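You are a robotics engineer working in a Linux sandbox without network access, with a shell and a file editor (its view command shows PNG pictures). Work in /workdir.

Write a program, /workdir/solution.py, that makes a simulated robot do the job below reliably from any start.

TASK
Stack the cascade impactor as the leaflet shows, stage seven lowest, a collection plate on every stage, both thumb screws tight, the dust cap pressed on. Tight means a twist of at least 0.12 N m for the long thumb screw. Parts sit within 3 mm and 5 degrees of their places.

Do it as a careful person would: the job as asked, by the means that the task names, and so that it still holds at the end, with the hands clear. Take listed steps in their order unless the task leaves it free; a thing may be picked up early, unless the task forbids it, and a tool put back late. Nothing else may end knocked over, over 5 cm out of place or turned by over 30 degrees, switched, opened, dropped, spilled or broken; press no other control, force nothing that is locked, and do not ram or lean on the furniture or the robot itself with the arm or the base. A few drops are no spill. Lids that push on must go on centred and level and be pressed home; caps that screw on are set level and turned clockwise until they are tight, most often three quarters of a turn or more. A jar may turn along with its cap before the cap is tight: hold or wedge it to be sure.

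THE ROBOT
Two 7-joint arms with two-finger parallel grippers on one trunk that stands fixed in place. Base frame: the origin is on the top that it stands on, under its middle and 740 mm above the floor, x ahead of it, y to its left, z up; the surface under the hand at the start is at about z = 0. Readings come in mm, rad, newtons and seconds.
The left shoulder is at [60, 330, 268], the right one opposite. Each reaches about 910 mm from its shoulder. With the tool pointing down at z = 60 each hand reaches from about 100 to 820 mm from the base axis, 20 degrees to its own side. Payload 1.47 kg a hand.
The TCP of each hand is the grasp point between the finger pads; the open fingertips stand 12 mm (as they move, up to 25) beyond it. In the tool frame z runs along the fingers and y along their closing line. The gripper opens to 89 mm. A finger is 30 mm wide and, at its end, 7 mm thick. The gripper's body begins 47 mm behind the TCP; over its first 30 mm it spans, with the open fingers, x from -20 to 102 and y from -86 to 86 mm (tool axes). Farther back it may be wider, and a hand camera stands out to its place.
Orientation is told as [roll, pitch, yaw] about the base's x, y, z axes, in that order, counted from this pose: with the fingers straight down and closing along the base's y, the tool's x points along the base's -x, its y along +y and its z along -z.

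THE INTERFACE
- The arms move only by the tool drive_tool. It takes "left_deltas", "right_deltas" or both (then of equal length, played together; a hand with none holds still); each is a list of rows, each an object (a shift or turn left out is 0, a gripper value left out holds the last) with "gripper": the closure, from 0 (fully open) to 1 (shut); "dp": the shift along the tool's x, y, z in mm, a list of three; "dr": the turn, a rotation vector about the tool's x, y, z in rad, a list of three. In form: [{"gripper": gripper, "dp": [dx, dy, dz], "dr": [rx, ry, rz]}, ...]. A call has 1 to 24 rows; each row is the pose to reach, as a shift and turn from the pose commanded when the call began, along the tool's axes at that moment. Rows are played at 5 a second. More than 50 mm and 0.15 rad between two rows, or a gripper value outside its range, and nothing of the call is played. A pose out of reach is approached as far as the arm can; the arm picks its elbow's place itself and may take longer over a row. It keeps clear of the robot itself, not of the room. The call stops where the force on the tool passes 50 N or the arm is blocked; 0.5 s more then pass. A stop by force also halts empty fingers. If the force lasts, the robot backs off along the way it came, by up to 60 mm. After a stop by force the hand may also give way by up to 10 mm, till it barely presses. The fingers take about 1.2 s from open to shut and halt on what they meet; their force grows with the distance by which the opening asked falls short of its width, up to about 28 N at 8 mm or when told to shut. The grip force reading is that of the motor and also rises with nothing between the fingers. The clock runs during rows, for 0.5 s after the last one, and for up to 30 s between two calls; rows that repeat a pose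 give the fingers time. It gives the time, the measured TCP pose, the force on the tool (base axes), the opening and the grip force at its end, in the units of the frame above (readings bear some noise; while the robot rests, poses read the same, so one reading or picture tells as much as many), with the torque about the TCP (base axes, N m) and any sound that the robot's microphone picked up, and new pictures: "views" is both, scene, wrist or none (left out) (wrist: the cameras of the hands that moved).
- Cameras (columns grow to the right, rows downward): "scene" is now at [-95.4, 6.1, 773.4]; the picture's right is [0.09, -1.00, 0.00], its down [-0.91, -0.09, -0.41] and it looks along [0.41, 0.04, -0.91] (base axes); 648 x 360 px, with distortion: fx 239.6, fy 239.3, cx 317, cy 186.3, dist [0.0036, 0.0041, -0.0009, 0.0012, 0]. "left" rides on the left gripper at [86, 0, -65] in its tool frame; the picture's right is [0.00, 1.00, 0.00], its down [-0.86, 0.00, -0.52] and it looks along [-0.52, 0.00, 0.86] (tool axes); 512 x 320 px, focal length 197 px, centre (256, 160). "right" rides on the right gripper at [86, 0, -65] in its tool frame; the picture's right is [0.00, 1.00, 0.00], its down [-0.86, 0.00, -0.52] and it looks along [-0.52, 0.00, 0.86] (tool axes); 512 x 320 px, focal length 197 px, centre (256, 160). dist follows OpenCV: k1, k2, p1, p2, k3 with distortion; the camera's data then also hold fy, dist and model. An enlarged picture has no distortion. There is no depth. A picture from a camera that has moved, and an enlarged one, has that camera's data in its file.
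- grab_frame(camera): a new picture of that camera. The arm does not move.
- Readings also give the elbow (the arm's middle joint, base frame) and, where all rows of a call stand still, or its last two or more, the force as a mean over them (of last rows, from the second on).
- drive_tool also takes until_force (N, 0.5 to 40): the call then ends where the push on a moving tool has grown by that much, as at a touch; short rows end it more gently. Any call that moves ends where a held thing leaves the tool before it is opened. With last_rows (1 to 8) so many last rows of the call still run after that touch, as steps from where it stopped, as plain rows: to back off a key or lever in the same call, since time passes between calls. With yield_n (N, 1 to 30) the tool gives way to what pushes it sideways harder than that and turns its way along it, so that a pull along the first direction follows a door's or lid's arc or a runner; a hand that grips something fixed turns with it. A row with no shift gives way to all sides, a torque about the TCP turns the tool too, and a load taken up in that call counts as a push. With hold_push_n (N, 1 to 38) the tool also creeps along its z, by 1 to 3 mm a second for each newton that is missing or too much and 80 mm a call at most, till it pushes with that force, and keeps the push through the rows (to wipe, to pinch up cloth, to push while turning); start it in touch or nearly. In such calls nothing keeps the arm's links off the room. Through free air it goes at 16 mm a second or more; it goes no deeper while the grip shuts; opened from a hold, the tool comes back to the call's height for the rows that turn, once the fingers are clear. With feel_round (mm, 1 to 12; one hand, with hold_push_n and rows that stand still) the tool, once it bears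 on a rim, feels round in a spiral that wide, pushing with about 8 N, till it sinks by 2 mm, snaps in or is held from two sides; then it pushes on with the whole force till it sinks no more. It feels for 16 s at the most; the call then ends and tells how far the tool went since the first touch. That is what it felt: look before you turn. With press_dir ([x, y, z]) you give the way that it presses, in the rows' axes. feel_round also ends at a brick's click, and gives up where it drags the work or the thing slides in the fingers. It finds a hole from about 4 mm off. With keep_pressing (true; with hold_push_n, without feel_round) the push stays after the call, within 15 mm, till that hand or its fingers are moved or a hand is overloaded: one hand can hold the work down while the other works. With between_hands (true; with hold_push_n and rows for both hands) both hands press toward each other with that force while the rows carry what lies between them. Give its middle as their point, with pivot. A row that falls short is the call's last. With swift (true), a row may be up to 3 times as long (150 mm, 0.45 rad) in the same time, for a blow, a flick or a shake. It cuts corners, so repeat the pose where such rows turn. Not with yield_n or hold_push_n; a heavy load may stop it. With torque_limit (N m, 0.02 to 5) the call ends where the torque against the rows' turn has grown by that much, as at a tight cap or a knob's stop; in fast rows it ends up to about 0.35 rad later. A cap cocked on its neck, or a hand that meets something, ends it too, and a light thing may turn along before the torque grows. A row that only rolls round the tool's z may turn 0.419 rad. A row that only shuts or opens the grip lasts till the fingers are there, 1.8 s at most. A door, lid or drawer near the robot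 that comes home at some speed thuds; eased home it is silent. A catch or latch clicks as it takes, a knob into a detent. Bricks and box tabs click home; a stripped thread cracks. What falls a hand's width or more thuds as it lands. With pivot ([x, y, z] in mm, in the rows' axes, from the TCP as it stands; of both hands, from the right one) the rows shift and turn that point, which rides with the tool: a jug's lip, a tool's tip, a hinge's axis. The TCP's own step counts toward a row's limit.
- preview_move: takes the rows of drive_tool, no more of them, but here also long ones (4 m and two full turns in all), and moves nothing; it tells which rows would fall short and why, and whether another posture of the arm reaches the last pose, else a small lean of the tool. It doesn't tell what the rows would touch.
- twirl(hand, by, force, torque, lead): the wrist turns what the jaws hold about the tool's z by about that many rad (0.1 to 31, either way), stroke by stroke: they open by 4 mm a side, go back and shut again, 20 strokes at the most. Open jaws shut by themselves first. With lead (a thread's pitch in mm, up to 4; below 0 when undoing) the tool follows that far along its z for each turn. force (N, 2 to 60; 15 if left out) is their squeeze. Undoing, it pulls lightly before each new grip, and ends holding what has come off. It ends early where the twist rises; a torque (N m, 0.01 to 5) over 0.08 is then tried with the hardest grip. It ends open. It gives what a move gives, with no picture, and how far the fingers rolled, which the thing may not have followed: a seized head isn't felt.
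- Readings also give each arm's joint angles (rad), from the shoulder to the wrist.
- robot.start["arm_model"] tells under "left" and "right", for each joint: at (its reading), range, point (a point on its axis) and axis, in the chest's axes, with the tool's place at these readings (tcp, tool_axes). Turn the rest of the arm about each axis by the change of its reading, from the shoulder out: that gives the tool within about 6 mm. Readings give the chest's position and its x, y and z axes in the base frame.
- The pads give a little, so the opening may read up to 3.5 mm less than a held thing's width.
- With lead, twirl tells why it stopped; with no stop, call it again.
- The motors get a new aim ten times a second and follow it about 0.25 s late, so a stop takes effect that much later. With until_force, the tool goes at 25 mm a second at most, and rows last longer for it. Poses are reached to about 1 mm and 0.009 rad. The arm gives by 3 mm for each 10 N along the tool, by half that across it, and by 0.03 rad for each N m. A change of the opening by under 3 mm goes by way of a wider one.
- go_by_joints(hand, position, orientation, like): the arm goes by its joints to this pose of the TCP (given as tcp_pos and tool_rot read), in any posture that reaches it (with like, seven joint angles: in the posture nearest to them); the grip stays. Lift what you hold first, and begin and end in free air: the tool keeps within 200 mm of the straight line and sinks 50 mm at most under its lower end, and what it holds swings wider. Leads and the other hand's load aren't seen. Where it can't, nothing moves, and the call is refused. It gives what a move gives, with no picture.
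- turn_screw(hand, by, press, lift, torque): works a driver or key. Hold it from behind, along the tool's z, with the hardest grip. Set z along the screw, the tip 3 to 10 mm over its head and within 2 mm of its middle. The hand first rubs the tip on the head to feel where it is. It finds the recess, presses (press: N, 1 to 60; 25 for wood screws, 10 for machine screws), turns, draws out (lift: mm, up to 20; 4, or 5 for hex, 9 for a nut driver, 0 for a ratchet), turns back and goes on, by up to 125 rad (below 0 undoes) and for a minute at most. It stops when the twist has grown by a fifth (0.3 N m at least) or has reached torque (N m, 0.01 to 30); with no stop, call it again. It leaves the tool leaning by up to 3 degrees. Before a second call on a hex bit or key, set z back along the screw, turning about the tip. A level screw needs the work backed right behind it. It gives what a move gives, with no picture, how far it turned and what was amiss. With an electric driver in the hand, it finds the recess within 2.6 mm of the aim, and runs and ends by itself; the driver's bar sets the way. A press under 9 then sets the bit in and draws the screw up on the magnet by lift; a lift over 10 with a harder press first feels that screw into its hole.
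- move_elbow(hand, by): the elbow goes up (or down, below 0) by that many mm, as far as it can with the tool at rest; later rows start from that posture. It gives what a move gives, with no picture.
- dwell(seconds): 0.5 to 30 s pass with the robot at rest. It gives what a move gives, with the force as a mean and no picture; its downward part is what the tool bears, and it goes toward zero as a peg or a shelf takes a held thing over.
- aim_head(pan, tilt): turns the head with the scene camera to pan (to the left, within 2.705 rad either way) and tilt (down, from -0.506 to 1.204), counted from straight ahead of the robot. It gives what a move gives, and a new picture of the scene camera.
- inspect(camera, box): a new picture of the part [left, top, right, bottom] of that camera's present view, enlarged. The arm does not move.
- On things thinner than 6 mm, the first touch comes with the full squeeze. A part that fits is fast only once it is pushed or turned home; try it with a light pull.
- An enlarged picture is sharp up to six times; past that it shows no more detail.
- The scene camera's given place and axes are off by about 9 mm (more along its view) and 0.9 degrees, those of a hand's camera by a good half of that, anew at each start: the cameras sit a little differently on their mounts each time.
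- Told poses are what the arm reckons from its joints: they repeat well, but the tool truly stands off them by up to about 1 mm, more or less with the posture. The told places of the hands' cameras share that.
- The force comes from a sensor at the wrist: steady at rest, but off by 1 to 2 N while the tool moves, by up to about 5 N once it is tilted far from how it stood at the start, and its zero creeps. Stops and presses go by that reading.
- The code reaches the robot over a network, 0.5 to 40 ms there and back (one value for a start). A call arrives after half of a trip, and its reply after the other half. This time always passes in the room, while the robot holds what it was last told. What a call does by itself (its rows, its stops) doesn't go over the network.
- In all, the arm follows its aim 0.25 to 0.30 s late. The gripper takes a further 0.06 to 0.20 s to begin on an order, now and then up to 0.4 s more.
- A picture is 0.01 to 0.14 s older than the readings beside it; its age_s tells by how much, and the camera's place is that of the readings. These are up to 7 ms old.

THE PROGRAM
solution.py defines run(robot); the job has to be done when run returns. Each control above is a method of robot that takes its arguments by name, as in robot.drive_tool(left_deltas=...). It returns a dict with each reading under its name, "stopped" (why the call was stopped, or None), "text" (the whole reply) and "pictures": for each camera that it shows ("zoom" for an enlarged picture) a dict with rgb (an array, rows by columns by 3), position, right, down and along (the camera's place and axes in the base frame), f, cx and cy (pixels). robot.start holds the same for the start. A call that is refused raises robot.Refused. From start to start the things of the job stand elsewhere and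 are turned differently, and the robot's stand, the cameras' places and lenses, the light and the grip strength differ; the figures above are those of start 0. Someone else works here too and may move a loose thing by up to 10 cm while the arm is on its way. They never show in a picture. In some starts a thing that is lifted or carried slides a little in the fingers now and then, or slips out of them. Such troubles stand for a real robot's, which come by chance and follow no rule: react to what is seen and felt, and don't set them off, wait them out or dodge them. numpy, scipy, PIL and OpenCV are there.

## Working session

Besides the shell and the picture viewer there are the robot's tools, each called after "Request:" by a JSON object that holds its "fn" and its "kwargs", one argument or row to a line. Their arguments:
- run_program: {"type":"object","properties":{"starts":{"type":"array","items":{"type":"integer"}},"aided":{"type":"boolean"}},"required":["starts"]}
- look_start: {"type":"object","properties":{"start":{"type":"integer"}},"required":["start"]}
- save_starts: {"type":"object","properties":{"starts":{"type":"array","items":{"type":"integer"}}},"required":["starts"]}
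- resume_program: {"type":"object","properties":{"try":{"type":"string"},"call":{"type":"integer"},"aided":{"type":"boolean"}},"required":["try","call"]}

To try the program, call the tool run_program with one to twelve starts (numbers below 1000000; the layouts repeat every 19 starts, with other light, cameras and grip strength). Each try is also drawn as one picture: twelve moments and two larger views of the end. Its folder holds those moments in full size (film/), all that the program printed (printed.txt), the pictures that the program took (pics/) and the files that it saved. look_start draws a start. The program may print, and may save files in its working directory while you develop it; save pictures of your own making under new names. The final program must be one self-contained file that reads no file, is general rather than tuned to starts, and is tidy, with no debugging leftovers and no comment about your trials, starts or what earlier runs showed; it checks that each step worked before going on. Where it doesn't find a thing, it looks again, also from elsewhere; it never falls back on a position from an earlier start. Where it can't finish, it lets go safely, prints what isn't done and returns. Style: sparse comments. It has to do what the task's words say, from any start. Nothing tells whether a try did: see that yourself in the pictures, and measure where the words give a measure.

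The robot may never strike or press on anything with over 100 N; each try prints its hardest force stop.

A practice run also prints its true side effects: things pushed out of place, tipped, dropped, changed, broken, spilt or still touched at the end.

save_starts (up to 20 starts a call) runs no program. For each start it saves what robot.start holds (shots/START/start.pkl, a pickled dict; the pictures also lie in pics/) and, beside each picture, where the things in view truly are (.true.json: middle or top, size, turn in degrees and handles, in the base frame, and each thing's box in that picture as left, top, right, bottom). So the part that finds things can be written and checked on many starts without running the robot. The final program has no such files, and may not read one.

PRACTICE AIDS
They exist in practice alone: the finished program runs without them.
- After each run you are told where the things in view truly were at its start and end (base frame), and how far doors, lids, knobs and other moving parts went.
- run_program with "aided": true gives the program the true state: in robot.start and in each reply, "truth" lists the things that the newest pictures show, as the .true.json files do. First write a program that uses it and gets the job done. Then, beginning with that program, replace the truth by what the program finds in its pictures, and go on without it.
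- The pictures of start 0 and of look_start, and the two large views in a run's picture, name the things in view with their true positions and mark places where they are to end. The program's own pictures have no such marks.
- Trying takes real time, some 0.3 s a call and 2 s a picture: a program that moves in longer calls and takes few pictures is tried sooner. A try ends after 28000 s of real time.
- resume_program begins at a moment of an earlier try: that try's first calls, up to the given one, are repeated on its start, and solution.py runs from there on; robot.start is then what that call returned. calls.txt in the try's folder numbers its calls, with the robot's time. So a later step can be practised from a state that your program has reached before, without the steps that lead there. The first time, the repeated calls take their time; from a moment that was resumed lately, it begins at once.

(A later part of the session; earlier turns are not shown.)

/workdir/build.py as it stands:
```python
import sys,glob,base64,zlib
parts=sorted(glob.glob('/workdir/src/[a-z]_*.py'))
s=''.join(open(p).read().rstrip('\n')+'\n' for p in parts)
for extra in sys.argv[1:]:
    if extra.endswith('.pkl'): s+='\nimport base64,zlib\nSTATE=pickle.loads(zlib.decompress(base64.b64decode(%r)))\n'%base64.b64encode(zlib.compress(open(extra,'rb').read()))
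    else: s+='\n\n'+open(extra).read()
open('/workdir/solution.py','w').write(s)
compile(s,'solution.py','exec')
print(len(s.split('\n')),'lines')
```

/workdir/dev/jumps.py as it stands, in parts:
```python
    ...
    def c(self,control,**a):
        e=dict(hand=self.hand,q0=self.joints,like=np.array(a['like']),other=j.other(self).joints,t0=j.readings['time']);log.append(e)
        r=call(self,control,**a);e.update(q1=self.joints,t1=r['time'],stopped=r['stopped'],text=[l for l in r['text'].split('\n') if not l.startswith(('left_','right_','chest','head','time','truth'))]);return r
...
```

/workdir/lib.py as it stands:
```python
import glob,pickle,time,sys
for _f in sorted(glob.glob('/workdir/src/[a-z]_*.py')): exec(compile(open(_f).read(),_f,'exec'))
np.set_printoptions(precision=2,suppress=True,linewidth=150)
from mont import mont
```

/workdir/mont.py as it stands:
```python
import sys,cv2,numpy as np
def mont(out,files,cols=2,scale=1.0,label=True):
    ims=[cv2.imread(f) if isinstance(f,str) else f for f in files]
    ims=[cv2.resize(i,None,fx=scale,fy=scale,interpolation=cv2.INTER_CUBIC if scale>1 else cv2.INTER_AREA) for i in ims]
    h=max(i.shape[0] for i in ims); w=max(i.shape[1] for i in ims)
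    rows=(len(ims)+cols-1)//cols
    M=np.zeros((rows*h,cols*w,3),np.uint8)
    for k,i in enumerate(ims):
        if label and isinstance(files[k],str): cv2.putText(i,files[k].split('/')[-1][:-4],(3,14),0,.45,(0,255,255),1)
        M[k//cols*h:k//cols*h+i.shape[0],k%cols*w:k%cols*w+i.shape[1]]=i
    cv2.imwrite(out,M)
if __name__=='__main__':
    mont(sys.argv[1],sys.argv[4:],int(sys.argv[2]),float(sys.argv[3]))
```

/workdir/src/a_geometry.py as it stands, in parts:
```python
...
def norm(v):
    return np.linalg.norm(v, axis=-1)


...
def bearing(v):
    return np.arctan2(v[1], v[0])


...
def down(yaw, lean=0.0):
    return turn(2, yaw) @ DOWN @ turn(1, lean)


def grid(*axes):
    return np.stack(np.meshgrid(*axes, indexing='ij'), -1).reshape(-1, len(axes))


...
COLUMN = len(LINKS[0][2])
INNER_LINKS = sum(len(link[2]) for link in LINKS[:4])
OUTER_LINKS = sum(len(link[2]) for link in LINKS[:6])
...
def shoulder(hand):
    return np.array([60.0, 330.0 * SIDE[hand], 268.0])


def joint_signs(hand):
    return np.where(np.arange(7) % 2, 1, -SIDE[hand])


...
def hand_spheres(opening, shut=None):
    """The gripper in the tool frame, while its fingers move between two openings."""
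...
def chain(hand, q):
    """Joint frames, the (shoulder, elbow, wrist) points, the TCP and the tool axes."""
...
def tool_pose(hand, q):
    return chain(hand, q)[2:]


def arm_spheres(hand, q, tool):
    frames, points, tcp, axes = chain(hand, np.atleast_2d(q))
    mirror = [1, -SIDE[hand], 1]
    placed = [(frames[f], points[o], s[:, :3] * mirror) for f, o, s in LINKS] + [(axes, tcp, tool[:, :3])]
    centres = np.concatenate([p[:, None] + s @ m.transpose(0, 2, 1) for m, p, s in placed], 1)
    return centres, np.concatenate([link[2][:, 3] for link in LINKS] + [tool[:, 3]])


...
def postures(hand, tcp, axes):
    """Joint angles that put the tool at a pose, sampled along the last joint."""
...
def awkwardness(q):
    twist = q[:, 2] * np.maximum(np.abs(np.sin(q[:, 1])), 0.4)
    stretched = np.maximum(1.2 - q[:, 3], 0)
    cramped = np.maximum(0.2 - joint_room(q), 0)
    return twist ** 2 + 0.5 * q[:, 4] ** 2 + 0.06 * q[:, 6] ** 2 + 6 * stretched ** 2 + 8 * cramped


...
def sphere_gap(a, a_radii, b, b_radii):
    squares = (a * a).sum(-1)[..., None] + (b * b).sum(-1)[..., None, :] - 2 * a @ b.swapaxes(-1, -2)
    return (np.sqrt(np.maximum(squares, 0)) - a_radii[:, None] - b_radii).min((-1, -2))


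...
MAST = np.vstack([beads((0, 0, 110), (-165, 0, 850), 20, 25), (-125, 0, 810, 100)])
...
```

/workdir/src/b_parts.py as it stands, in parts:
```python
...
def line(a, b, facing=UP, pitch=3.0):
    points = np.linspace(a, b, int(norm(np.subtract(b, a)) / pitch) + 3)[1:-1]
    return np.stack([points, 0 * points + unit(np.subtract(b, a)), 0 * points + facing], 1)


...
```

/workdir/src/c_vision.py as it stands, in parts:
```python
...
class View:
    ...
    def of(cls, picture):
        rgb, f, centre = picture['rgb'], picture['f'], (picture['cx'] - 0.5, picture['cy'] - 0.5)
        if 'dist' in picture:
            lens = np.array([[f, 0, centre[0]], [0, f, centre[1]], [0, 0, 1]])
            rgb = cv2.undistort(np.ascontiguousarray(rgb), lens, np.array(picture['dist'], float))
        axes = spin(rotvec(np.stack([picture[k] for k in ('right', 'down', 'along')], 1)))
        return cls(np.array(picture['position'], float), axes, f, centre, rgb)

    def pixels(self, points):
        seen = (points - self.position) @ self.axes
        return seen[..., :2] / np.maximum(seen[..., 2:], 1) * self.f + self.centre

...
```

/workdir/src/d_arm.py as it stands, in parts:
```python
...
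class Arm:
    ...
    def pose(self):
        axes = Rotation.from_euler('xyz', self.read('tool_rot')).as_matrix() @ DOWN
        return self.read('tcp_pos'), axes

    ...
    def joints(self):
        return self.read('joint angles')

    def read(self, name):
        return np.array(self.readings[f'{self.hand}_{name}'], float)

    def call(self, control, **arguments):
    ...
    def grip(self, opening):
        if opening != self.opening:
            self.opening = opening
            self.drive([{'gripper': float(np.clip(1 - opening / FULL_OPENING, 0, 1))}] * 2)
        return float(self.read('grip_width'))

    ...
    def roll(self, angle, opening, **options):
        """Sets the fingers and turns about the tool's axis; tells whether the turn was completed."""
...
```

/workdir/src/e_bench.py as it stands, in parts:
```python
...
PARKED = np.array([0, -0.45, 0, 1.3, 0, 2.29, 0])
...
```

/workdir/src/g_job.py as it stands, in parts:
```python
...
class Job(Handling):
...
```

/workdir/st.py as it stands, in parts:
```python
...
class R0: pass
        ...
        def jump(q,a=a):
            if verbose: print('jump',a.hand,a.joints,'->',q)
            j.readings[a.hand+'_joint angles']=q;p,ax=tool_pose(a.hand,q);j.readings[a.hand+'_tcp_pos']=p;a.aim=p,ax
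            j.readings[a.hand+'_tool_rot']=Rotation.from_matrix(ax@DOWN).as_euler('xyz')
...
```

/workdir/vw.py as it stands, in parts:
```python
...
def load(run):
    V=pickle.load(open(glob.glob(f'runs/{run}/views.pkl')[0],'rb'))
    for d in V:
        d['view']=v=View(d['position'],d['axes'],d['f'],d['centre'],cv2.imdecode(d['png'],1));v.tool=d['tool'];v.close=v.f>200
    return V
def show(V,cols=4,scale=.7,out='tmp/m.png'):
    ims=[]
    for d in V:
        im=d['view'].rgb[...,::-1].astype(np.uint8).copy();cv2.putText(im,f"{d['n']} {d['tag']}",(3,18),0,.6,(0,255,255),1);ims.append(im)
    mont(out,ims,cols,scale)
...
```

Request:
{"fn": "run_program", "kwargs": {
  "starts": [3,5,9,98,100,104],
  "aided": true
}}

```text
start 3: the program ran to its end; ended at 235 s after 105 calls; force stops 0; side effects: none; picture: runs/024_start3/film.png
truly, at the start (base frame, mm): impactor base middle [169.0, 130.0, 38.0], turned -122.0 degrees; backup filter middle [376.0, 50.0, 5.0], turned -76.0 degrees; black jet stage middle [305.0, 385.0, 11.0], turned 84.0 degrees; collection plate middle [254.0, -18.0, 5.0], turned 106.0 degrees; collection plate middle [240.0, -167.0, 5.0], turned 171.0 degrees; collection plate middle [353.0, -44.0, 5.0], turned -120.0 degrees; green jet stage middle [365.0, 248.0, 11.0], turned -149.0 degrees; collection plate middle [295.0, 77.0, 5.0], turned 74.0 degrees; yellow jet stage middle [182.0, 298.0, 11.0], turned 130.0 degrees; collection plate middle [117.0, -61.0, 5.0], turned 9.0 degrees; orange jet stage middle [334.0, 514.0, 11.0], turned 100.0 degrees; collection plate middle [230.0, -108.0, 5.0], turned -88.0 degrees; red jet stage middle [279.0, 310.0, 11.0], turned -90.0 degrees; collection plate middle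 [420.0, -176.0, 5.0], turned 94.0 degrees; inlet cone middle [375.0, 129.0, 31.0], turned -153.0 degrees; clamp yoke middle [392.0, 385.0, 6.0], turned 88.0 degrees
truly, at the end (base frame, mm): impactor base middle [169.0, 130.0, 38.0], turned -122.0 degrees; backup filter middle [376.0, 50.0, 5.0], turned -76.0 degrees; black jet stage middle [305.0, 385.0, 11.0], turned 84.0 degrees; collection plate middle [254.0, -18.0, 5.0], turned 106.0 degrees; purple jet stage middle [179.0, 424.0, 11.0], turned 111.0 degrees; collection plate middle [240.0, -167.0, 5.0], turned 171.0 degrees; collection plate middle [353.0, -44.0, 5.0], turned -120.0 degrees; green jet stage middle [365.0, 248.0, 11.0], turned -149.0 degrees; collection plate middle [295.0, 77.0, 5.0], turned 74.0 degrees; yellow jet stage middle [182.0, 298.0, 11.0], turned 130.0 degrees; collection plate middle [117.0, -61.0, 5.0], turned 9.0 degrees; orange jet stage middle [334.0, 514.0, 11.0], turned 100.0 degrees; collection plate middle [230.0, -108.0, 5.0], turned -88.0 degrees; red jet stage middle [279.0, 310.0, 11.0], turned -90.0 degrees; collection plate middle [420.0, -176.0, 5.0], turned 94.0 degrees; inlet cone middle [375.0, 129.0, 31.0], turned -153.0 degrees

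start 5: the program ran to its end; ended at 232 s after 97 calls; force stops 0; side effects: none; picture: runs/024_start5/film.png
truly, at the start (base frame, mm): impactor base middle [202.0, -53.0, 38.0], turned -93.0 degrees; backup filter middle [380.0, -108.0, 5.0], turned -163.0 degrees; black jet stage middle [295.0, 215.0, 11.0], turned 28.0 degrees; collection plate middle [94.0, -209.0, 5.0], turned 149.0 degrees; purple jet stage middle [196.0, 253.0, 11.0], turned -74.0 degrees; blue jet stage middle [171.0, 390.0, 11.0], turned 21.0 degrees; collection plate middle [358.0, -351.0, 5.0], turned -127.0 degrees; green jet stage middle [418.0, 103.0, 11.0], turned 90.0 degrees; collection plate middle [212.0, -252.0, 5.0], turned -108.0 degrees; yellow jet stage middle [91.0, 147.0, 11.0], turned -155.0 degrees; collection plate middle [58.0, -122.0, 5.0], turned -96.0 degrees; orange jet stage middle [384.0, 280.0, 11.0], turned 87.0 degrees; collection plate middle [254.0, -394.0, 5.0], turned 167.0 degrees; red jet stage middle [225.0, 100.0, 11.0], turned -80.0 degrees; collection plate middle [190.0, -331.0, 5.0], turned 3.0 degrees; inlet cone middle [503.0, 130.0, 31.0], turned 43.0 degrees
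truly, at the end (base frame, mm): impactor base middle [202.0, -53.0, 38.0], turned -93.0 degrees; backup filter middle [380.0, -108.0, 5.0], turned -163.0 degrees; black jet stage middle [295.0, 215.0, 11.0], turned 28.0 degrees; collection plate middle [94.0, -209.0, 5.0], turned 149.0 degrees; purple jet stage middle [196.0, 253.0, 11.0], turned -74.0 degrees; collection plate middle [202.0, -578.0, 5.0], turned 97.0 degrees; blue jet stage middle [171.0, 390.0, 11.0], turned 21.0 degrees; collection plate middle [358.0, -351.0, 5.0], turned -127.0 degrees; green jet stage middle [418.0, 103.0, 11.0], turned 90.0 degrees; collection plate middle [212.0, -252.0, 5.0], turned -108.0 degrees; yellow jet stage middle [91.0, 147.0, 11.0], turned -155.0 degrees; collection plate middle [58.0, -122.0, 5.0], turned -96.0 degrees; orange jet stage middle [384.0, 280.0, 11.0], turned 87.0 degrees; collection plate middle [254.0, -394.0, 5.0], turned 167.0 degrees; red jet stage middle [225.0, 100.0, 11.0], turned -80.0 degrees; collection plate middle [190.0, -331.0, 5.0], turned 3.0 degrees

start 9: the program ran to its end; ended at 230 s after 105 calls; force stops 0; side effects: none; picture: runs/024_start9/film.png
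truly, at the start (base frame, mm): impactor base middle [226.0, 129.0, 38.0], turned -95.0 degrees; backup filter middle [297.0, -75.0, 5.0], turned 56.0 degrees; black jet stage middle [120.0, 120.0, 11.0], turned -95.0 degrees; collection plate middle [226.0, -105.0, 5.0], turned -67.0 degrees; purple jet stage middle [111.0, -23.0, 11.0], turned -124.0 degrees; collection plate middle [330.0, -222.0, 5.0], turned 99.0 degrees; blue jet stage middle [495.0, 323.0, 11.0], turned -95.0 degrees; collection plate middle [332.0, -313.0, 5.0], turned 179.0 degrees; green jet stage middle [385.0, 163.0, 11.0], turned 54.0 degrees; collection plate middle [297.0, -150.0, 5.0], turned -99.0 degrees; yellow jet stage middle [315.0, 271.0, 11.0], turned -85.0 degrees; collection plate middle [128.0, -127.0, 5.0], turned 91.0 degrees; orange jet stage middle [307.0, 552.0, 11.0], turned 143.0 degrees; collection plate middle [161.0, -358.0, 5.0], turned 65.0 degrees; red jet stage middle [210.0, 434.0, 11.0], turned 100.0 degrees; collection plate middle [391.0, 22.0, 5.0], turned 29.0 degrees
truly, at the end (base frame, mm): impactor base middle [226.0, 129.0, 38.0], turned -95.0 degrees; backup filter middle [297.0, -75.0, 5.0], turned 56.0 degrees; black jet stage middle [120.0, 120.0, 11.0], turned -95.0 degrees; collection plate middle [226.0, -105.0, 5.0], turned -67.0 degrees; purple jet stage middle [111.0, -23.0, 11.0], turned -124.0 degrees; collection plate middle [330.0, -222.0, 5.0], turned 99.0 degrees; blue jet stage middle [495.0, 323.0, 11.0], turned -95.0 degrees; collection plate middle [332.0, -313.0, 5.0], turned 179.0 degrees; green jet stage middle [385.0, 163.0, 11.0], turned 54.0 degrees; collection plate middle [297.0, -150.0, 5.0], turned -99.0 degrees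; yellow jet stage middle [315.0, 271.0, 11.0], turned -85.0 degrees; collection plate middle [128.0, -127.0, 5.0], turned 91.0 degrees; orange jet stage middle [307.0, 552.0, 11.0], turned 143.0 degrees; collection plate middle [161.0, -358.0, 5.0], turned 65.0 degrees; red jet stage middle [210.0, 434.0, 11.0], turned 100.0 degrees; collection plate middle [391.0, 22.0, 5.0], turned 29.0 degrees

start 98: the program ran to its end; ended at 231 s after 99 calls; force stops 0; side effects: none; picture: runs/024_start98/film.png
truly, at the start (base frame, mm): impactor base middle [169.0, 130.0, 38.0], turned -122.0 degrees; backup filter middle [376.0, 50.0, 5.0], turned -76.0 degrees; black jet stage middle [305.0, 385.0, 11.0], turned 84.0 degrees; collection plate middle [254.0, -18.0, 5.0], turned 106.0 degrees; purple jet stage middle [179.0, 424.0, 11.0], turned 111.0 degrees; collection plate middle [240.0, -167.0, 5.0], turned 171.0 degrees; collection plate middle [353.0, -44.0, 5.0], turned -120.0 degrees; green jet stage middle [365.0, 248.0, 11.0], turned -149.0 degrees; collection plate middle [295.0, 77.0, 5.0], turned 74.0 degrees; yellow jet stage middle [182.0, 298.0, 11.0], turned 130.0 degrees; collection plate middle [117.0, -62.0, 5.0], turned 9.0 degrees; orange jet stage middle [334.0, 514.0, 11.0], turned 100.0 degrees; collection plate middle [230.0, -108.0, 5.0], turned -88.0 degrees; red jet stage middle [279.0, 310.0, 11.0], turned -90.0 degrees; collection plate middle [420.0, -176.0, 5.0], turned 94.0 degrees; inlet cone middle [375.0, 129.0, 31.0], turned -153.0 degrees
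truly, at the end (base frame, mm): impactor base middle [169.0, 130.0, 38.0], turned -122.0 degrees; backup filter middle [376.0, 50.0, 5.0], turned -76.0 degrees; black jet stage middle [305.0, 385.0, 11.0], turned 84.0 degrees; collection plate middle [254.0, -18.0, 5.0], turned 106.0 degrees; purple jet stage middle [179.0, 424.0, 11.0], turned 111.0 degrees; collection plate middle [240.0, -167.0, 5.0], turned 171.0 degrees; collection plate middle [353.0, -44.0, 5.0], turned -120.0 degrees; green jet stage middle [365.0, 248.0, 11.0], turned -149.0 degrees; collection plate middle [295.0, 77.0, 5.0], turned 74.0 degrees; yellow jet stage middle [182.0, 298.0, 11.0], turned 130.0 degrees; collection plate middle [117.0, -62.0, 5.0], turned 9.0 degrees; orange jet stage middle [334.0, 514.0, 11.0], turned 100.0 degrees; collection plate middle [230.0, -108.0, 5.0], turned -88.0 degrees; red jet stage middle [279.0, 310.0, 11.0], turned -90.0 degrees; collection plate middle [420.0, -176.0, 5.0], turned 94.0 degrees; inlet cone middle [375.0, 129.0, 31.0], turned -153.0 degrees

start 100: the program ran to its end; ended at 234 s after 97 calls; force stops 0; side effects: none; picture: runs/024_start100/film.png
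truly, at the start (base frame, mm): impactor base middle [202.0, -53.0, 38.0], turned -93.0 degrees; backup filter middle [380.0, -108.0, 5.0], turned -163.0 degrees; black jet stage middle [295.0, 215.0, 11.0], turned 28.0 degrees; collection plate middle [94.0, -209.0, 5.0], turned 149.0 degrees; purple jet stage middle [196.0, 253.0, 11.0], turned -74.0 degrees; blue jet stage middle [171.0, 390.0, 11.0], turned 21.0 degrees; collection plate middle [358.0, -351.0, 5.0], turned -127.0 degrees; green jet stage middle [418.0, 103.0, 11.0], turned 90.0 degrees; collection plate middle [212.0, -252.0, 5.0], turned -108.0 degrees; yellow jet stage middle [91.0, 147.0, 11.0], turned -155.0 degrees; collection plate middle [58.0, -122.0, 5.0], turned -96.0 degrees; orange jet stage middle [384.0, 280.0, 11.0], turned 87.0 degrees; collection plate middle [254.0, -394.0, 5.0], turned 167.0 degrees; red jet stage middle [225.0, 100.0, 11.0], turned -80.0 degrees; collection plate middle [190.0, -331.0, 5.0], turned 3.0 degrees; inlet cone middle [503.0, 130.0, 31.0], turned 43.0 degrees
truly, at the end (base frame, mm): impactor base middle [202.0, -53.0, 38.0], turned -93.0 degrees; backup filter middle [380.0, -108.0, 5.0], turned -163.0 degrees; black jet stage middle [295.0, 215.0, 11.0], turned 28.0 degrees; collection plate middle [94.0, -209.0, 5.0], turned 149.0 degrees; purple jet stage middle [196.0, 253.0, 11.0], turned -74.0 degrees; collection plate middle [358.0, -351.0, 5.0], turned -127.0 degrees; green jet stage middle [418.0, 103.0, 11.0], turned 90.0 degrees; collection plate middle [212.0, -252.0, 5.0], turned -108.0 degrees; yellow jet stage middle [91.0, 147.0, 11.0], turned -155.0 degrees; collection plate middle [58.0, -122.0, 5.0], turned -96.0 degrees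; orange jet stage middle [384.0, 280.0, 11.0], turned 87.0 degrees; collection plate middle [254.0, -394.0, 5.0], turned 167.0 degrees; red jet stage middle [225.0, 100.0, 11.0], turned -80.0 degrees; collection plate middle [190.0, -331.0, 5.0], turned 3.0 degrees; inlet cone middle [503.0, 130.0, 31.0], turned 43.0 degrees; clamp yoke middle [318.0, 54.0, 6.0], turned 114.0 degrees

start 104: the program ran to its end; ended at 233 s after 105 calls; force stops 0; side effects: none; picture: runs/024_start104/film.png
truly, at the start (base frame, mm): impactor base middle [226.0, 129.0, 38.0], turned -95.0 degrees; backup filter middle [297.0, -75.0, 5.0], turned 56.0 degrees; black jet stage middle [120.0, 120.0, 11.0], turned -95.0 degrees; collection plate middle [226.0, -105.0, 5.0], turned -67.0 degrees; purple jet stage middle [111.0, -23.0, 11.0], turned -124.0 degrees; collection plate middle [330.0, -222.0, 5.0], turned 99.0 degrees; blue jet stage middle [495.0, 323.0, 11.0], turned -95.0 degrees; collection plate middle [332.0, -313.0, 5.0], turned 179.0 degrees; green jet stage middle [385.0, 163.0, 11.0], turned 54.0 degrees; collection plate middle [297.0, -150.0, 5.0], turned -99.0 degrees; yellow jet stage middle [315.0, 271.0, 11.0], turned -85.0 degrees; collection plate middle [128.0, -127.0, 5.0], turned 91.0 degrees; orange jet stage middle [307.0, 552.0, 11.0], turned 143.0 degrees; collection plate middle [161.0, -358.0, 5.0], turned 65.0 degrees; collection plate middle [391.0, 22.0, 5.0], turned 29.0 degrees; inlet cone middle [307.0, 373.0, 31.0], turned -49.0 degrees
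truly, at the end (base frame, mm): impactor base middle [226.0, 129.0, 38.0], turned -95.0 degrees; backup filter middle [297.0, -75.0, 5.0], turned 56.0 degrees; black jet stage middle [120.0, 120.0, 11.0], turned -95.0 degrees; collection plate middle [226.0, -105.0, 5.0], turned -67.0 degrees; purple jet stage middle [111.0, -23.0, 11.0], turned -124.0 degrees; collection plate middle [330.0, -222.0, 5.0], turned 99.0 degrees; blue jet stage middle [495.0, 323.0, 11.0], turned -95.0 degrees; collection plate middle [332.0, -313.0, 5.0], turned 179.0 degrees; green jet stage middle [385.0, 163.0, 11.0], turned 54.0 degrees; collection plate middle [297.0, -150.0, 5.0], turned -99.0 degrees; yellow jet stage middle [315.0, 271.0, 11.0], turned -85.0 degrees; collection plate middle [128.0, -127.0, 5.0], turned 91.0 degrees; orange jet stage middle [307.0, 552.0, 11.0], turned 143.0 degrees; collection plate middle [161.0, -358.0, 5.0], turned 65.0 degrees; collection plate middle [391.0, 22.0, 5.0], turned 29.0 degrees; inlet cone middle [307.0, 373.0, 31.0], turned -49.0 degrees
```

```bash
cd /workdir && cat > t27.py <<'EOF'
from lib import *
np.set_printoptions(linewidth=250)
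L=[e for p in sorted(glob.glob('runs/024*/jumps.pkl')) for e in pickle.load(open(p,'rb'))]
tool=hand_spheres(89)
def gaps(e):
    q=np.linspace(e['q0'],e['like'],25);c,r=arm_spheres(e['hand'],q,tool);oh='left' if e['hand']=='right' else 'right'
    oc,orad=arm_spheres(oh,e['other'],tool)
    g=[sphere_gap(c[:,COLUMN:],r[COLUMN:],MAST[:-1,:3],MAST[:-1,3]),sphere_gap(c[:,COLUMN:],r[COLUMN:],MAST[-1:,:3],MAST[-1:,3]),sphere_gap(c[:,COLUMN:],r[COLUMN:],oc[0],orad),sphere_gap(c[:,OUTER_LINKS:],r[OUTER_LINKS:],c[:,:INNER_LINKS],r[:INNER_LINKS])]
    w=tool_pose(e['hand'],q)[0]
    return 'mast/head/arm/self',np.min(g,1).astype(int),'dev',int(norm(w-np.linspace(w[0],w[-1],25)).max()),'sink',int(min(w[0,2],w[-1,2])-w[:,2].min())
if __name__=='__main__':
  print(len(L),sum('q1' not in e for e in L),np.percentile([abs(e['q1']-e['like']).max() for e in L if 'q1' in e],[50,90,97,99,100]))
  for e in L:
    if 'q1' not in e: print('REF',e['hand'][0],e['q0'],e['like'],*gaps(e))
  for e in L:
    if 'q1' in e and (abs(e['q1']-e['like']).max()>.2 or e['stopped']): print('DEV',e['hand'][0],e['q0'],e['like'],e['q1'],*gaps(e),round(e['t1']-e['t0'],1),e['stopped'])
EOF
python3 t27.py | sed 's/  */ /g'
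```

```text
578 21 [0.03 0.1 0.68 1.59 2.68]
REF r [ 1.1 -0.92 -0.01 2.66 -0.09 1.5 0.9 ] [ 2.33 -1.4 0.16 2.96 0.16 1.58 1.6 ] mast/head/arm/self [ 71 253 208 10] dev 48 sink 0
REF r [-2.09 -0.42 -0.67 1.5 -0.18 1.93 -0.8 ] [-2.32 -0.35 -1.26 1.71 -0.33 1.54 -1.65] mast/head/arm/self [ 14 67 393 214] dev 42 sink 0
REF l [ 0.93 -0.45 0.02 1.3 0.01 2.29 -0.01] [0.7 0.15 0.55 0.99 0.88 2.85 0.13] mast/head/arm/self [105 87 294 83] dev 60 sink 20
REF r [ 0.15 -0.36 -0.55 0.95 -0.03 2.47 -0.49] [ 0.28 -1.05 0.12 0.87 -0.6 1.63 -0.25] mast/head/arm/self [193 267 247 155] dev 79 sink 0
REF r [ 1.27 -0.93 0.45 2.63 -0.1 1.59 1.96] [ 2.01 -1.16 -0.13 2.86 0.18 1.7 0.85] mast/head/arm/self [ 57 222 133 11] dev 12 sink 0
REF r [-0.14 -1.47 0.24 2.67 0.26 1.92 0.15] [ 1.07 -0.38 0.21 2.48 0.09 1.03 0.95] mast/head/arm/self [128 256 200 22] dev 84 sink 0
REF r [-0.98 -0.45 -0.02 1.3 -0.01 2.29 0.02] [-0.96 -0.42 0.67 1.4 0.5 3.04 0.26] mast/head/arm/self [198 217 366 44] dev 56 sink 16
REF r [-0.61 -0.45 -0.02 1.3 -0.01 2.29 0.01] [ 0.02 -1.3 0.35 1.78 -0.08 1.41 0.06] mast/head/arm/self [116 34 345 212] dev 55 sink 0
REF l [-0.26 -0.88 0.05 2.33 0.81 -0.12 2.61] [ 0.14 -1.29 -0.15 2.38 0.45 -0.36 2.93] mast/head/arm/self [159 253 431 203] dev 23 sink 0
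REF r [ 0.52 -0.45 -0. 1.3 -0. 2.29 0.01] [-0.1 -1.38 -0.08 2.75 -0.08 1.77 -1.6 ] mast/head/arm/self [168 241 394 13] dev 38 sink 0
REF r [ 1.17 -0.45 0.02 1.3 0.01 2.29 -0.02] [ 0.82 -1.18 0.91 0.91 0.12 2.32 0.2 ] mast/head/arm/self [149 70 240 209] dev 83 sink 0
REF l [-1.02 0.06 0.48 1.68 -0.26 1.46 0.21] [-1.7 0.04 0.43 0.96 0.07 0.54 1.17] mast/head/arm/self [260 354 524 211] dev 123 sink 0
REF l [-1.65 -0.79 0.48 1.01 -0.83 1.84 0.18] [-2.19 -1.42 0.34 0.83 -0.34 0.99 -0.26] mast/head/arm/self [128 127 197 216] dev 96 sink 0
REF r [ 2.06 -1.3 -0.12 2.58 -0.12 1.85 -1.19] [ 0.81 -1.33 -0.06 2.97 -0.43 1.65 -1.2 ] mast/head/arm/self [135 224 410 12] dev 45 sink 0
REF l [ 1.91 -0.45 0.04 1.3 0.02 2.29 -0.03] [ 1.73 -1. -0.64 1.36 0.66 1.99 0.19] mast/head/arm/self [ 52 39 260 204] dev 32 sink 0
REF r [ 0.02 -0.58 0.32 2.26 -0.04 1.89 2.68] [ 1.96 -1.39 0.12 2.76 0.12 1.77 1.15] mast/head/arm/self [108 216 313 13] dev 65 sink 0
REF l [ 1.36 -0.44 0.02 1.29 0.02 2.29 -0.02] [ 1.82 -0.81 0.77 1.74 -1.18 2.03 -1.23] mast/head/arm/self [ 84 44 239 212] dev 56 sink 1
REF r [ 1.4 -0.86 0.33 1.09 -0.2 2.09 -0.03] [ 2.06 -1.24 0.69 0.87 -0.49 1.92 0.01] mast/head/arm/self [246 160 352 214] dev 59 sink 0
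REF r [ 1.4 -0.86 0.33 1.09 -0.2 2.09 -0.03] [ 1.6 -1.36 0.03 1.11 0.3 1.67 -0.42] mast/head/arm/self [246 160 415 209] dev 31 sink 0
REF l [ 1.76 -0.45 0.04 1.3 0.02 2.29 -0.04] [ 1.88 -1.03 0.37 0.85 0.04 2.73 0. ] mast/head/arm/self [ 75 49 258 110] dev 54 sink 0
REF r [-0.18 -0.15 0.77 1.62 0.34 1.96 0.65] [-0.36 0.48 1.29 1.55 0.38 3.04 0.98] mast/head/arm/self [204 255 362 42] dev 71 sink 8
DEV l [ 0.17 -0.69 0.21 2.15 0.14 1.66 1.85] [ 1.25 -1.23 0.07 2.1 -0.05 2.26 1.17] [ 1.66 -1.2 0.04 2.09 -0.09 2.28 1.55] mast/head/arm/self [193 185 364 112] dev 61 sink 0 2.4 None
DEV l [ 1.66 -1.2 0.04 2.09 -0.09 2.28 1.55] [ 2.32 -1.76 -0.07 2.05 -0.24 2.85 0.5 ] [ 0.81 -1.29 -0.49 2.27 -0.54 2.06 -1.22] mast/head/arm/self [232 217 453 68] dev 38 sink 0 3.8 None
DEV r [-0.72 -1.11 0.55 2.34 0.5 1.81 0.14] [-0.78 -1.03 0.89 1.96 1.29 1.08 0.53] [-0.44 -0.71 0.89 2. 0.87 0.74 0.72] mast/head/arm/self [ 56 146 271 95] dev 38 sink 0 1.9 None
DEV r [ 2.32 -0.07 -1.43 1.54 -0.08 1.61 1.05] [ 2. -0.8 -0.95 1.23 -0.03 1.41 0.99] [ 1.45 -0.21 -1.3 1.18 0.9 1.67 0.54] mast/head/arm/self [285 282 45 213] dev 65 sink 0 1.9 None
DEV r [-2.1 -0.55 0.35 1.76 0.41 1.96 1.35] [-2.31 -0.89 1.25 0.7 0.61 2.17 1.06] [-2.27 -0.71 1.68 0.74 0.23 2.08 1.22] mast/head/arm/self [211 240 380 201] dev 98 sink 0 2.2 None
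DEV r [-0.5 -0.67 -0.79 1.73 1.2 1.53 -0.06] [-1.04 -1.05 -0.36 1.53 1.08 1. -0.64] [-1.64 -0.81 -0.55 1.5 1.68 1.5 -0.72] mast/head/arm/self [ 69 101 265 200] dev 49 sink 0 2.2 None
DEV r [-1.15 -1.11 0.17 2.39 -0.01 2.06 0.96] [-2.45 -1.48 0.14 2.1 0.37 2.9 0.2 ] [-1.35 -1.32 0.21 2.29 0.73 2.26 1.46] mast/head/arm/self [ 32 185 35 52] dev 62 sink 0 1.6 None
DEV r [ 2.15 -0.45 0.04 1.3 0.02 2.29 -0.04] [ 2.36 -1.1 0.56 1.15 -0.12 2.2 -0.88] [-0.33 0.12 -1.07 0.95 -1.24 2.88 0.1 ] mast/head/arm/self [ 64 43 177 201] dev 40 sink 0 3.7 None
DEV r [ 1.99 -0.45 0.04 1.3 0.02 2.29 -0.04] [ 2.25 -1.17 -0.45 1.2 -0.45 1.62 -0.17] [ 1.16 -0.21 -1.33 1.13 1.25 2.05 -0.98] mast/head/arm/self [ 47 37 116 212] dev 67 sink 0 2.3 None
DEV r [ 0.78 -1.08 -0.51 2.09 -0.76 -0.07 1.73] [ 0.56 -1.2 -1.09 2.13 -1.07 -0.64 1.72] [ 0.4 -0.86 -1.21 2.06 -1.08 -0.93 2.03] mast/head/arm/self [198 402 278 220] dev 34 sink 0 1.7 None
DEV r [-0.3 0.33 0.05 1.24 -0.01 1.58 -1.25] [-1.44 -0.06 0.02 1.27 -0.01 1.94 -0.63] [-1.17 -0.07 -0.22 1.27 -0.02 1.93 -0.61] mast/head/arm/self [210 319 487 212] dev 94 sink 0 2.8 None
DEV r [ 0.81 -0.45 0.01 1.3 0. 2.29 -0.01] [ 1.19 0.09 -0.64 0.85 0.44 2.27 -0.37] [ 0.99 0.08 -0.4 0.85 0.41 2.26 -0.35] mast/head/arm/self [208 221 158 207] dev 17 sink 0 1.5 None
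DEV r [ 0.87 -0.94 0.08 2.41 -0.31 1.82 -1.21] [ 0.41 -1.55 0.14 1.75 -0.24 2.08 -0.48] [ 1.5 -1.03 0.68 1.62 -0.61 2.58 0.58] mast/head/arm/self [195 209 380 97] dev 62 sink 0 2.8 None
DEV r [-2.07 0.18 0.24 1.52 -0.12 1.72 0.6 ] [-0.47 0. -0.4 1.57 -0.14 1.67 -0.65] [-0.78 0. -0.1 1.56 -0.14 1.68 -0.65] mast/head/arm/self [220 346 443 214] dev 51 sink 0 2.6 None
DEV l [-0.04 -0.45 0.01 1.3 0. 2.29 -0.01] [-0.86 -1.75 0.29 2.34 0.33 2.02 0.2 ] [ 0.07 -1.38 0.42 2.37 -0.01 1.86 1.02] mast/head/arm/self [ 22 119 273 66] dev 72 sink 0 2.1 None
DEV l [-2.11 -0.45 -0.04 1.3 -0.02 2.29 0.04] [-2.15 -0.93 0.15 1.06 -0.18 1.64 -0.11] [-1.65 -0.79 0.48 1.01 -0.83 1.84 0.18] mast/head/arm/self [168 155 307 212] dev 52 sink 0 1.7 None
DEV l [ 2.57 -0.45 -0.02 1.3 -0.01 2.29 0.02] [ 2.22 -0.99 0.27 1.43 -0.39 2.57 0.34] [ 3.03 -0.75 0.35 1.32 -0.32 2.81 1.25] mast/head/arm/self [127 75 336 158] dev 23 sink 0 2.1 None
DEV l [-0.76 -1.02 -0.22 2.24 0.28 2.09 -0.62] [-2.82 -1.67 -0.02 2.31 0.2 2.89 0.35] [-0.73 -1.51 0.2 2.59 0.5 1.75 2.46] mast/head/arm/self [ 9 176 202 38] dev 104 sink 0 4.2 None
DEV l [ 0.61 -0.67 -0.14 1.63 -0.33 1.97 -1.41] [ 2.16 -1.74 -0.49 2.06 -0.19 2.48 -1. ] [ 1.55 -1.34 -0.69 2.1 -0.23 2.33 -1.77] mast/head/arm/self [199 286 413 99] dev 67 sink 0 2.6 None
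DEV r [ 1.57 -1.29 0.05 2.51 -0.14 1.91 -0.4 ] [-0.49 -1.76 0.41 2.11 -0.18 2.67 1.15] [ 0.26 -1.35 0.57 2.13 0.29 2.62 2.41] mast/head/arm/self [ 21 100 201 49] dev 125 sink 0 3.9 None
DEV r [ 1.42 -0.45 0.03 1.3 0.01 2.29 -0.03] [ 0.74 -1.08 -0.37 1.55 1.21 2.57 0.16] [-1.23 -0.61 0.02 1.53 -1.33 2.73 2.4 ] mast/head/arm/self [138 99 247 164] dev 28 sink 0 4.6 None
DEV l [ 1.76 -0.45 0.04 1.3 0.02 2.29 -0.04] [ 1.48 -1.17 0.17 1.32 -0.3 1.67 0.36] [ 0.12 -0.82 -0.7 1.23 1.21 2.17 -0.5 ] mast/head/arm/self [ 75 49 258 212] dev 49 sink 0 2.6 None
DEV l [ 0.1 -1.16 -0.06 2.89 -0.06 1.42 -1.43] [ 0.52 -1.42 0.28 2.72 0. 1. -1.12] [ 0.96 -1.33 0.1 2.7 -0.47 1.1 -0.71] mast/head/arm/self [190 240 281 44] dev 40 sink 0 1.9 None
DEV l [ 0.96 -1.33 0.1 2.7 -0.47 1.1 -0.71] [ 0.94 -1.67 0.61 2.55 0.06 0.59 -0.8 ] [ 1.56 -0.62 0.85 2.1 1.9 -1.31 -2.83] mast/head/arm/self [ 33 90 214 166] dev 37 sink 0 3.5 None
DEV r [ 0.46 -0.62 -0.03 2.19 0.26 1.28 2.38] [ 0.58 -1.49 -0.47 2.16 0.54 1.25 1.85] [-0.78 -0.74 -0.48 2.05 1.41 2.32 1.28] mast/head/arm/self [195 297 328 206] dev 48 sink 0 2.3 None
DEV r [-0.78 -0.74 -0.48 2.05 1.41 2.32 1.28] [-0.43 -1.17 -0.83 1.13 1.98 2.41 0.84] [-0.66 -0.87 -1.2 1.19 2.74 2.66 1.14] mast/head/arm/self [137 84 221 192] dev 91 sink 0 2.3 None
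DEV r [-1.09 -0.86 -0.14 1.84 0.02 2.04 0.95] [-2.59 -1.64 0. 2.11 0.01 2.68 -0.05] [-1.58 -1.53 0.25 2.19 0.39 2.44 1.27] mast/head/arm/self [ 37 132 72 76] dev 103 sink 0 2.4 None
```

```bash
cd /workdir && cat > t28.py <<'EOF'
from t27 import *
import matplotlib;matplotlib.use('Agg');import matplotlib.pyplot as P
F=[]
for e in L:
    q=e['like'];f,p,tcp,ax=chain(e['hand'],q);w=(p[2]-p[0])@f[0];t=(tcp-p[0])@f[0]
    bad=2 if 'q1' not in e else int(norm(chain(e['hand'],e['q1'])[1][1]-p[1])>25)
    F.append([bad,*w,*t,q[1],q[3],ax[2,2],q[5],gaps(e)[1][3],abs(q[2]),np.hypot(*w[:2]),(p[1]-p[0])[2]])
F=np.array(F);N='bad wx wy wz tx ty tz q2 q4 toolz q6 self q3 wr ez'.split()
fig,A=P.subplots(2,3,figsize=(15,9))
for a,(u,v) in zip(A.flat,[('wx','wz'),('tx','tz'),('q2','q4'),('toolz','wx'),('self','q6'),('wx','wy')]):
    for b,c in enumerate('gbr'):
        m=F[:,0]==b;a.scatter(F[m,N.index(u)],F[m,N.index(v)],c=c,s=6 if b==0 else 22)
    a.set_xlabel(u);a.set_ylabel(v);a.grid()
P.tight_layout();P.savefig('tmp/m.png',dpi=80)
EOF
python3 t28.py
```

```text
Traceback (most recent call last):
  File "/workdir/t28.py", line 2, in <module>
    import matplotlib;matplotlib.use('Agg');import matplotlib.pyplot as P
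    ^^^^^^^^^^^^^^^^^
ModuleNotFoundError: No module named 'matplotlib'
```

View /workdir/tmp/m.png

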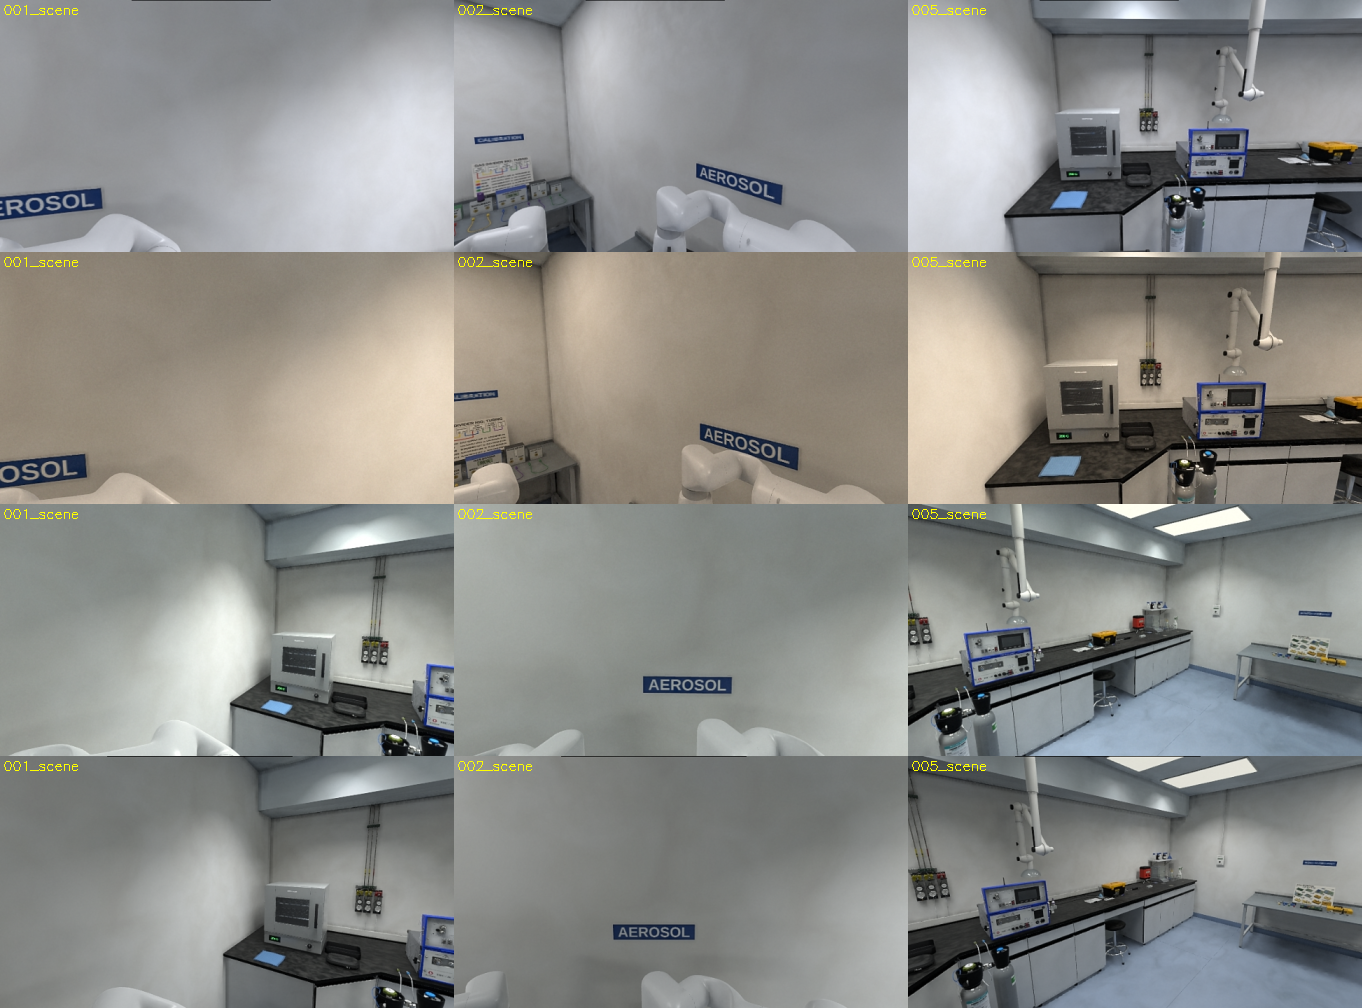

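```bash
cd /workdir && cat > plot.py <<'EOF'
import cv2,numpy as np
from mont import mont
def scatter(x,y,c,title,W=380,H=300):
    im=np.full((H,W,3),255,np.uint8);lo=np.array([min(x),min(y)]);hi=np.array([max(x),max(y)])
    px=lambda a,b:(int(45+(a-lo[0])/(hi[0]-lo[0])*(W-60)),int(H-22-(b-lo[1])/(hi[1]-lo[1])*(H-45)))
    for t in np.linspace(0,1,5):
        v=lo+t*(hi-lo);cv2.line(im,px(v[0],lo[1]),px(v[0],hi[1]),(225,)*3);cv2.line(im,px(lo[0],v[1]),px(hi[0],v[1]),(225,)*3)
        cv2.putText(im,'%.3g'%v[0],(px(v[0],0)[0]-18,H-6),0,.38,(0,0,0));cv2.putText(im,'%.3g'%v[1],(0,px(0,v[1])[1]+4),0,.38,(0,0,0))
    for a,b,k in sorted(zip(x,y,c),key=lambda t:t[2]): cv2.circle(im,px(a,b),2+int(k>0),[(0,170,0),(255,0,0),(0,0,255)][int(k)],-1)
    cv2.putText(im,title,(50,14),0,.5,(0,0,0));return im
EOF
python3 - <<'EOF'
s=open('/workdir/t28.py').read()
s=s.replace("import matplotlib;matplotlib.use('Agg');import matplotlib.pyplot as P","from plot import scatter")
s=s[:s.index('fig,A')]+"mont('tmp/m.png',[scatter(F[:,N.index(u)],F[:,N.index(v)],F[:,0],v+' vs '+u) for u,v in [('wx','wz'),('tx','tz'),('q2','q4'),('toolz','wx'),('self','q6'),('wr','q2')]],3)\n"
open('/workdir/t28.py','w').write(s)
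EOF
python3 t28.py
```

```text
(no output)
```

View /workdir/tmp/m.png

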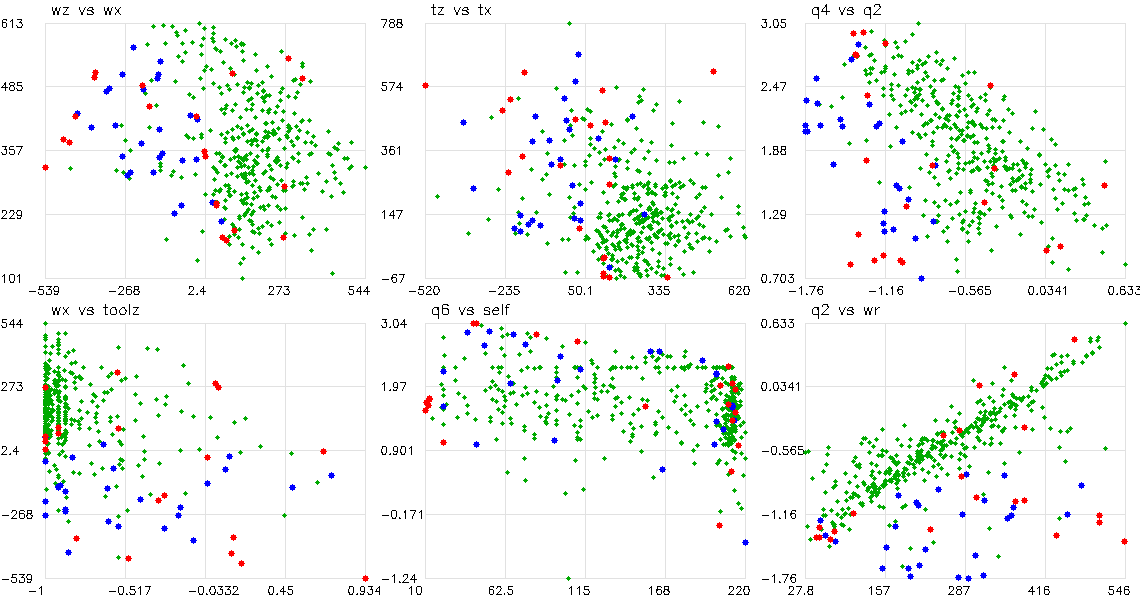

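```bash
cd /workdir && cat >> t28.py <<'EOF'
g=lambda n:F[:,N.index(n)]
for lo,hi in((-50,0),(0,25),(25,50),(50,75),(75,110),(110,999)):
    m=(g('wx')>=lo)&(g('wx')<hi)&(g('toolz')<-.6)
    print(lo,hi,m.sum(),(F[m,0]>0).sum())
    for k in np.flatnonzero(m&(F[:,0]>0)): e=L[k];print('   ',e['hand'][0],e['q0'],e['like'],e.get('q1'),gaps(e)[1],F[k,1:4].astype(int))
G=np.array([gaps(e)[1] for e in L]);ok=F[:,0]==0
for k in range(4): print(np.sort(G[ok,k])[:14])
EOF
python3 t28.py | sed 's/  */ /g'
```

```text
-50 0 11 2
 l [ 0.17 -0.69 0.21 2.15 0.14 1.66 1.85] [ 1.25 -1.23 0.07 2.1 -0.05 2.26 1.17] [ 1.66 -1.2 0.04 2.09 -0.09 2.28 1.55] [193 185 364 112] [-45 -27 426]
 r [ 1.14 -1.29 0.82 1.97 -0.02 3. -0.09] [ 0.38 -1.28 0.5 2.3 -0.12 2.22 0.4 ] [ 0.57 -1.18 0.46 2.29 -0.13 2.25 0.6 ] [102 134 387 22] [-26 171 337]
0 25 3 1
 r [-2.09 -0.42 -0.67 1.5 -0.18 1.93 -0.8 ] [-2.32 -0.35 -1.26 1.71 -0.33 1.54 -1.65] None [ 14 67 393 214] [ 4 -383 344]
25 50 19 3
 r [ 0.52 -0.45 -0. 1.3 -0. 2.29 0.01] [-0.1 -1.38 -0.08 2.75 -0.08 1.77 -1.6 ] None [168 241 394 13] [ 42 -20 249]
 r [ 0.02 -0.58 0.32 2.26 -0.04 1.89 2.68] [ 1.96 -1.39 0.12 2.76 0.12 1.77 1.15] None [108 216 313 13] [ 41 30 246]
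 l [ 0.1 -1.16 -0.06 2.89 -0.06 1.42 -1.43] [ 0.52 -1.42 0.28 2.72 0. 1. -1.12] [ 0.96 -1.33 0.1 2.7 -0.47 1.1 -0.71] [190 240 281 44] [ 26 -72 253]
50 75 24 2
 r [ 1.1 -0.92 -0.01 2.66 -0.09 1.5 0.9 ] [ 2.33 -1.4 0.16 2.96 0.16 1.58 1.6 ] None [ 71 253 208 10] [ 61 30 181]
 l [ 1.14 -1.16 0.12 2.65 -0.04 1.49 -0.11] [ 1.85 -1.36 0.06 2.86 0.06 1.65 2.2 ] [ 1.76 -1.37 0.1 2.85 0.1 1.66 2.12] [ 93 241 232 22] [ 59 -12 215]
75 110 34 2
 r [ 1.27 -0.93 0.45 2.63 -0.1 1.59 1.96] [ 2.01 -1.16 -0.13 2.86 0.18 1.7 0.85] None [ 57 222 133 11] [101 -29 195]
 r [ 2.06 -1.3 -0.12 2.58 -0.12 1.85 -1.19] [ 0.81 -1.33 -0.06 2.97 -0.43 1.65 -1.2 ] None [135 224 410 12] [ 75 -11 175]
110 999 379 1
 r [-0.14 -1.47 0.24 2.67 0.26 1.92 0.15] [ 1.07 -0.38 0.21 2.48 0.09 1.03 0.95] None [128 256 200 22] [269 66 182]
[ 5 14 15 15 17 17 17 17 18 22 25 26 27 27]
[13 14 18 20 21 23 31 35 37 37 37 37 37 37]
[16 16 16 25 30 30 33 34 36 37 38 38 39 40]
[15 21 21 22 22 22 22 22 22 23 24 30 30 31]
```

```bash
cd /workdir && cat > dev/shape.py <<'EOF'
def run(robot):
    import pickle
    j=Job(robot);L,R=j.arms;out=[]
    for arm in j.arms:
        azimuth = bearing(arm.pose[0] - shoulder(arm.hand)) * joint_signs(arm.hand)[0]
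        arm.jump(np.array([azimuth, -0.6, 0, 1.9, 0, 1.84, arm.joints[6]]))
        arm.jump(PARKED + azimuth * np.eye(7)[0])
    R.jump(PARKED-.5*np.eye(7)[0])
    j.call('aim_head',pan=0,tilt=0.6)
    ax=down(0,0.6);Q=postures('left',np.array([330.,0,400]),ax);L.jump(Q[np.argmin(awkwardness(Q))])
    def shot():
        r=j.call('grab_frame',camera='scene');v=View.of(r['pictures']['scene']);c=v.pixels(L.pose[0]-70*L.pose[1][:,2])
        r=j.call('inspect',camera='scene',box=np.r_[c-[108,60],c+[108,60]].astype(int).tolist());out.append((r['pictures']['zoom'],L.pose,L.opening))
    for o in (89,67,43,24):
        L.grip(o);shot()
    L.grip(43);L.roll(-np.sign(L.joints[6])*joint_signs('left')[6]*np.pi/2,43);shot()
    pickle.dump(out,open('shape.pkl','wb'))
EOF
python3 build.py dev/shape.py
```

```text
1803 lines
```

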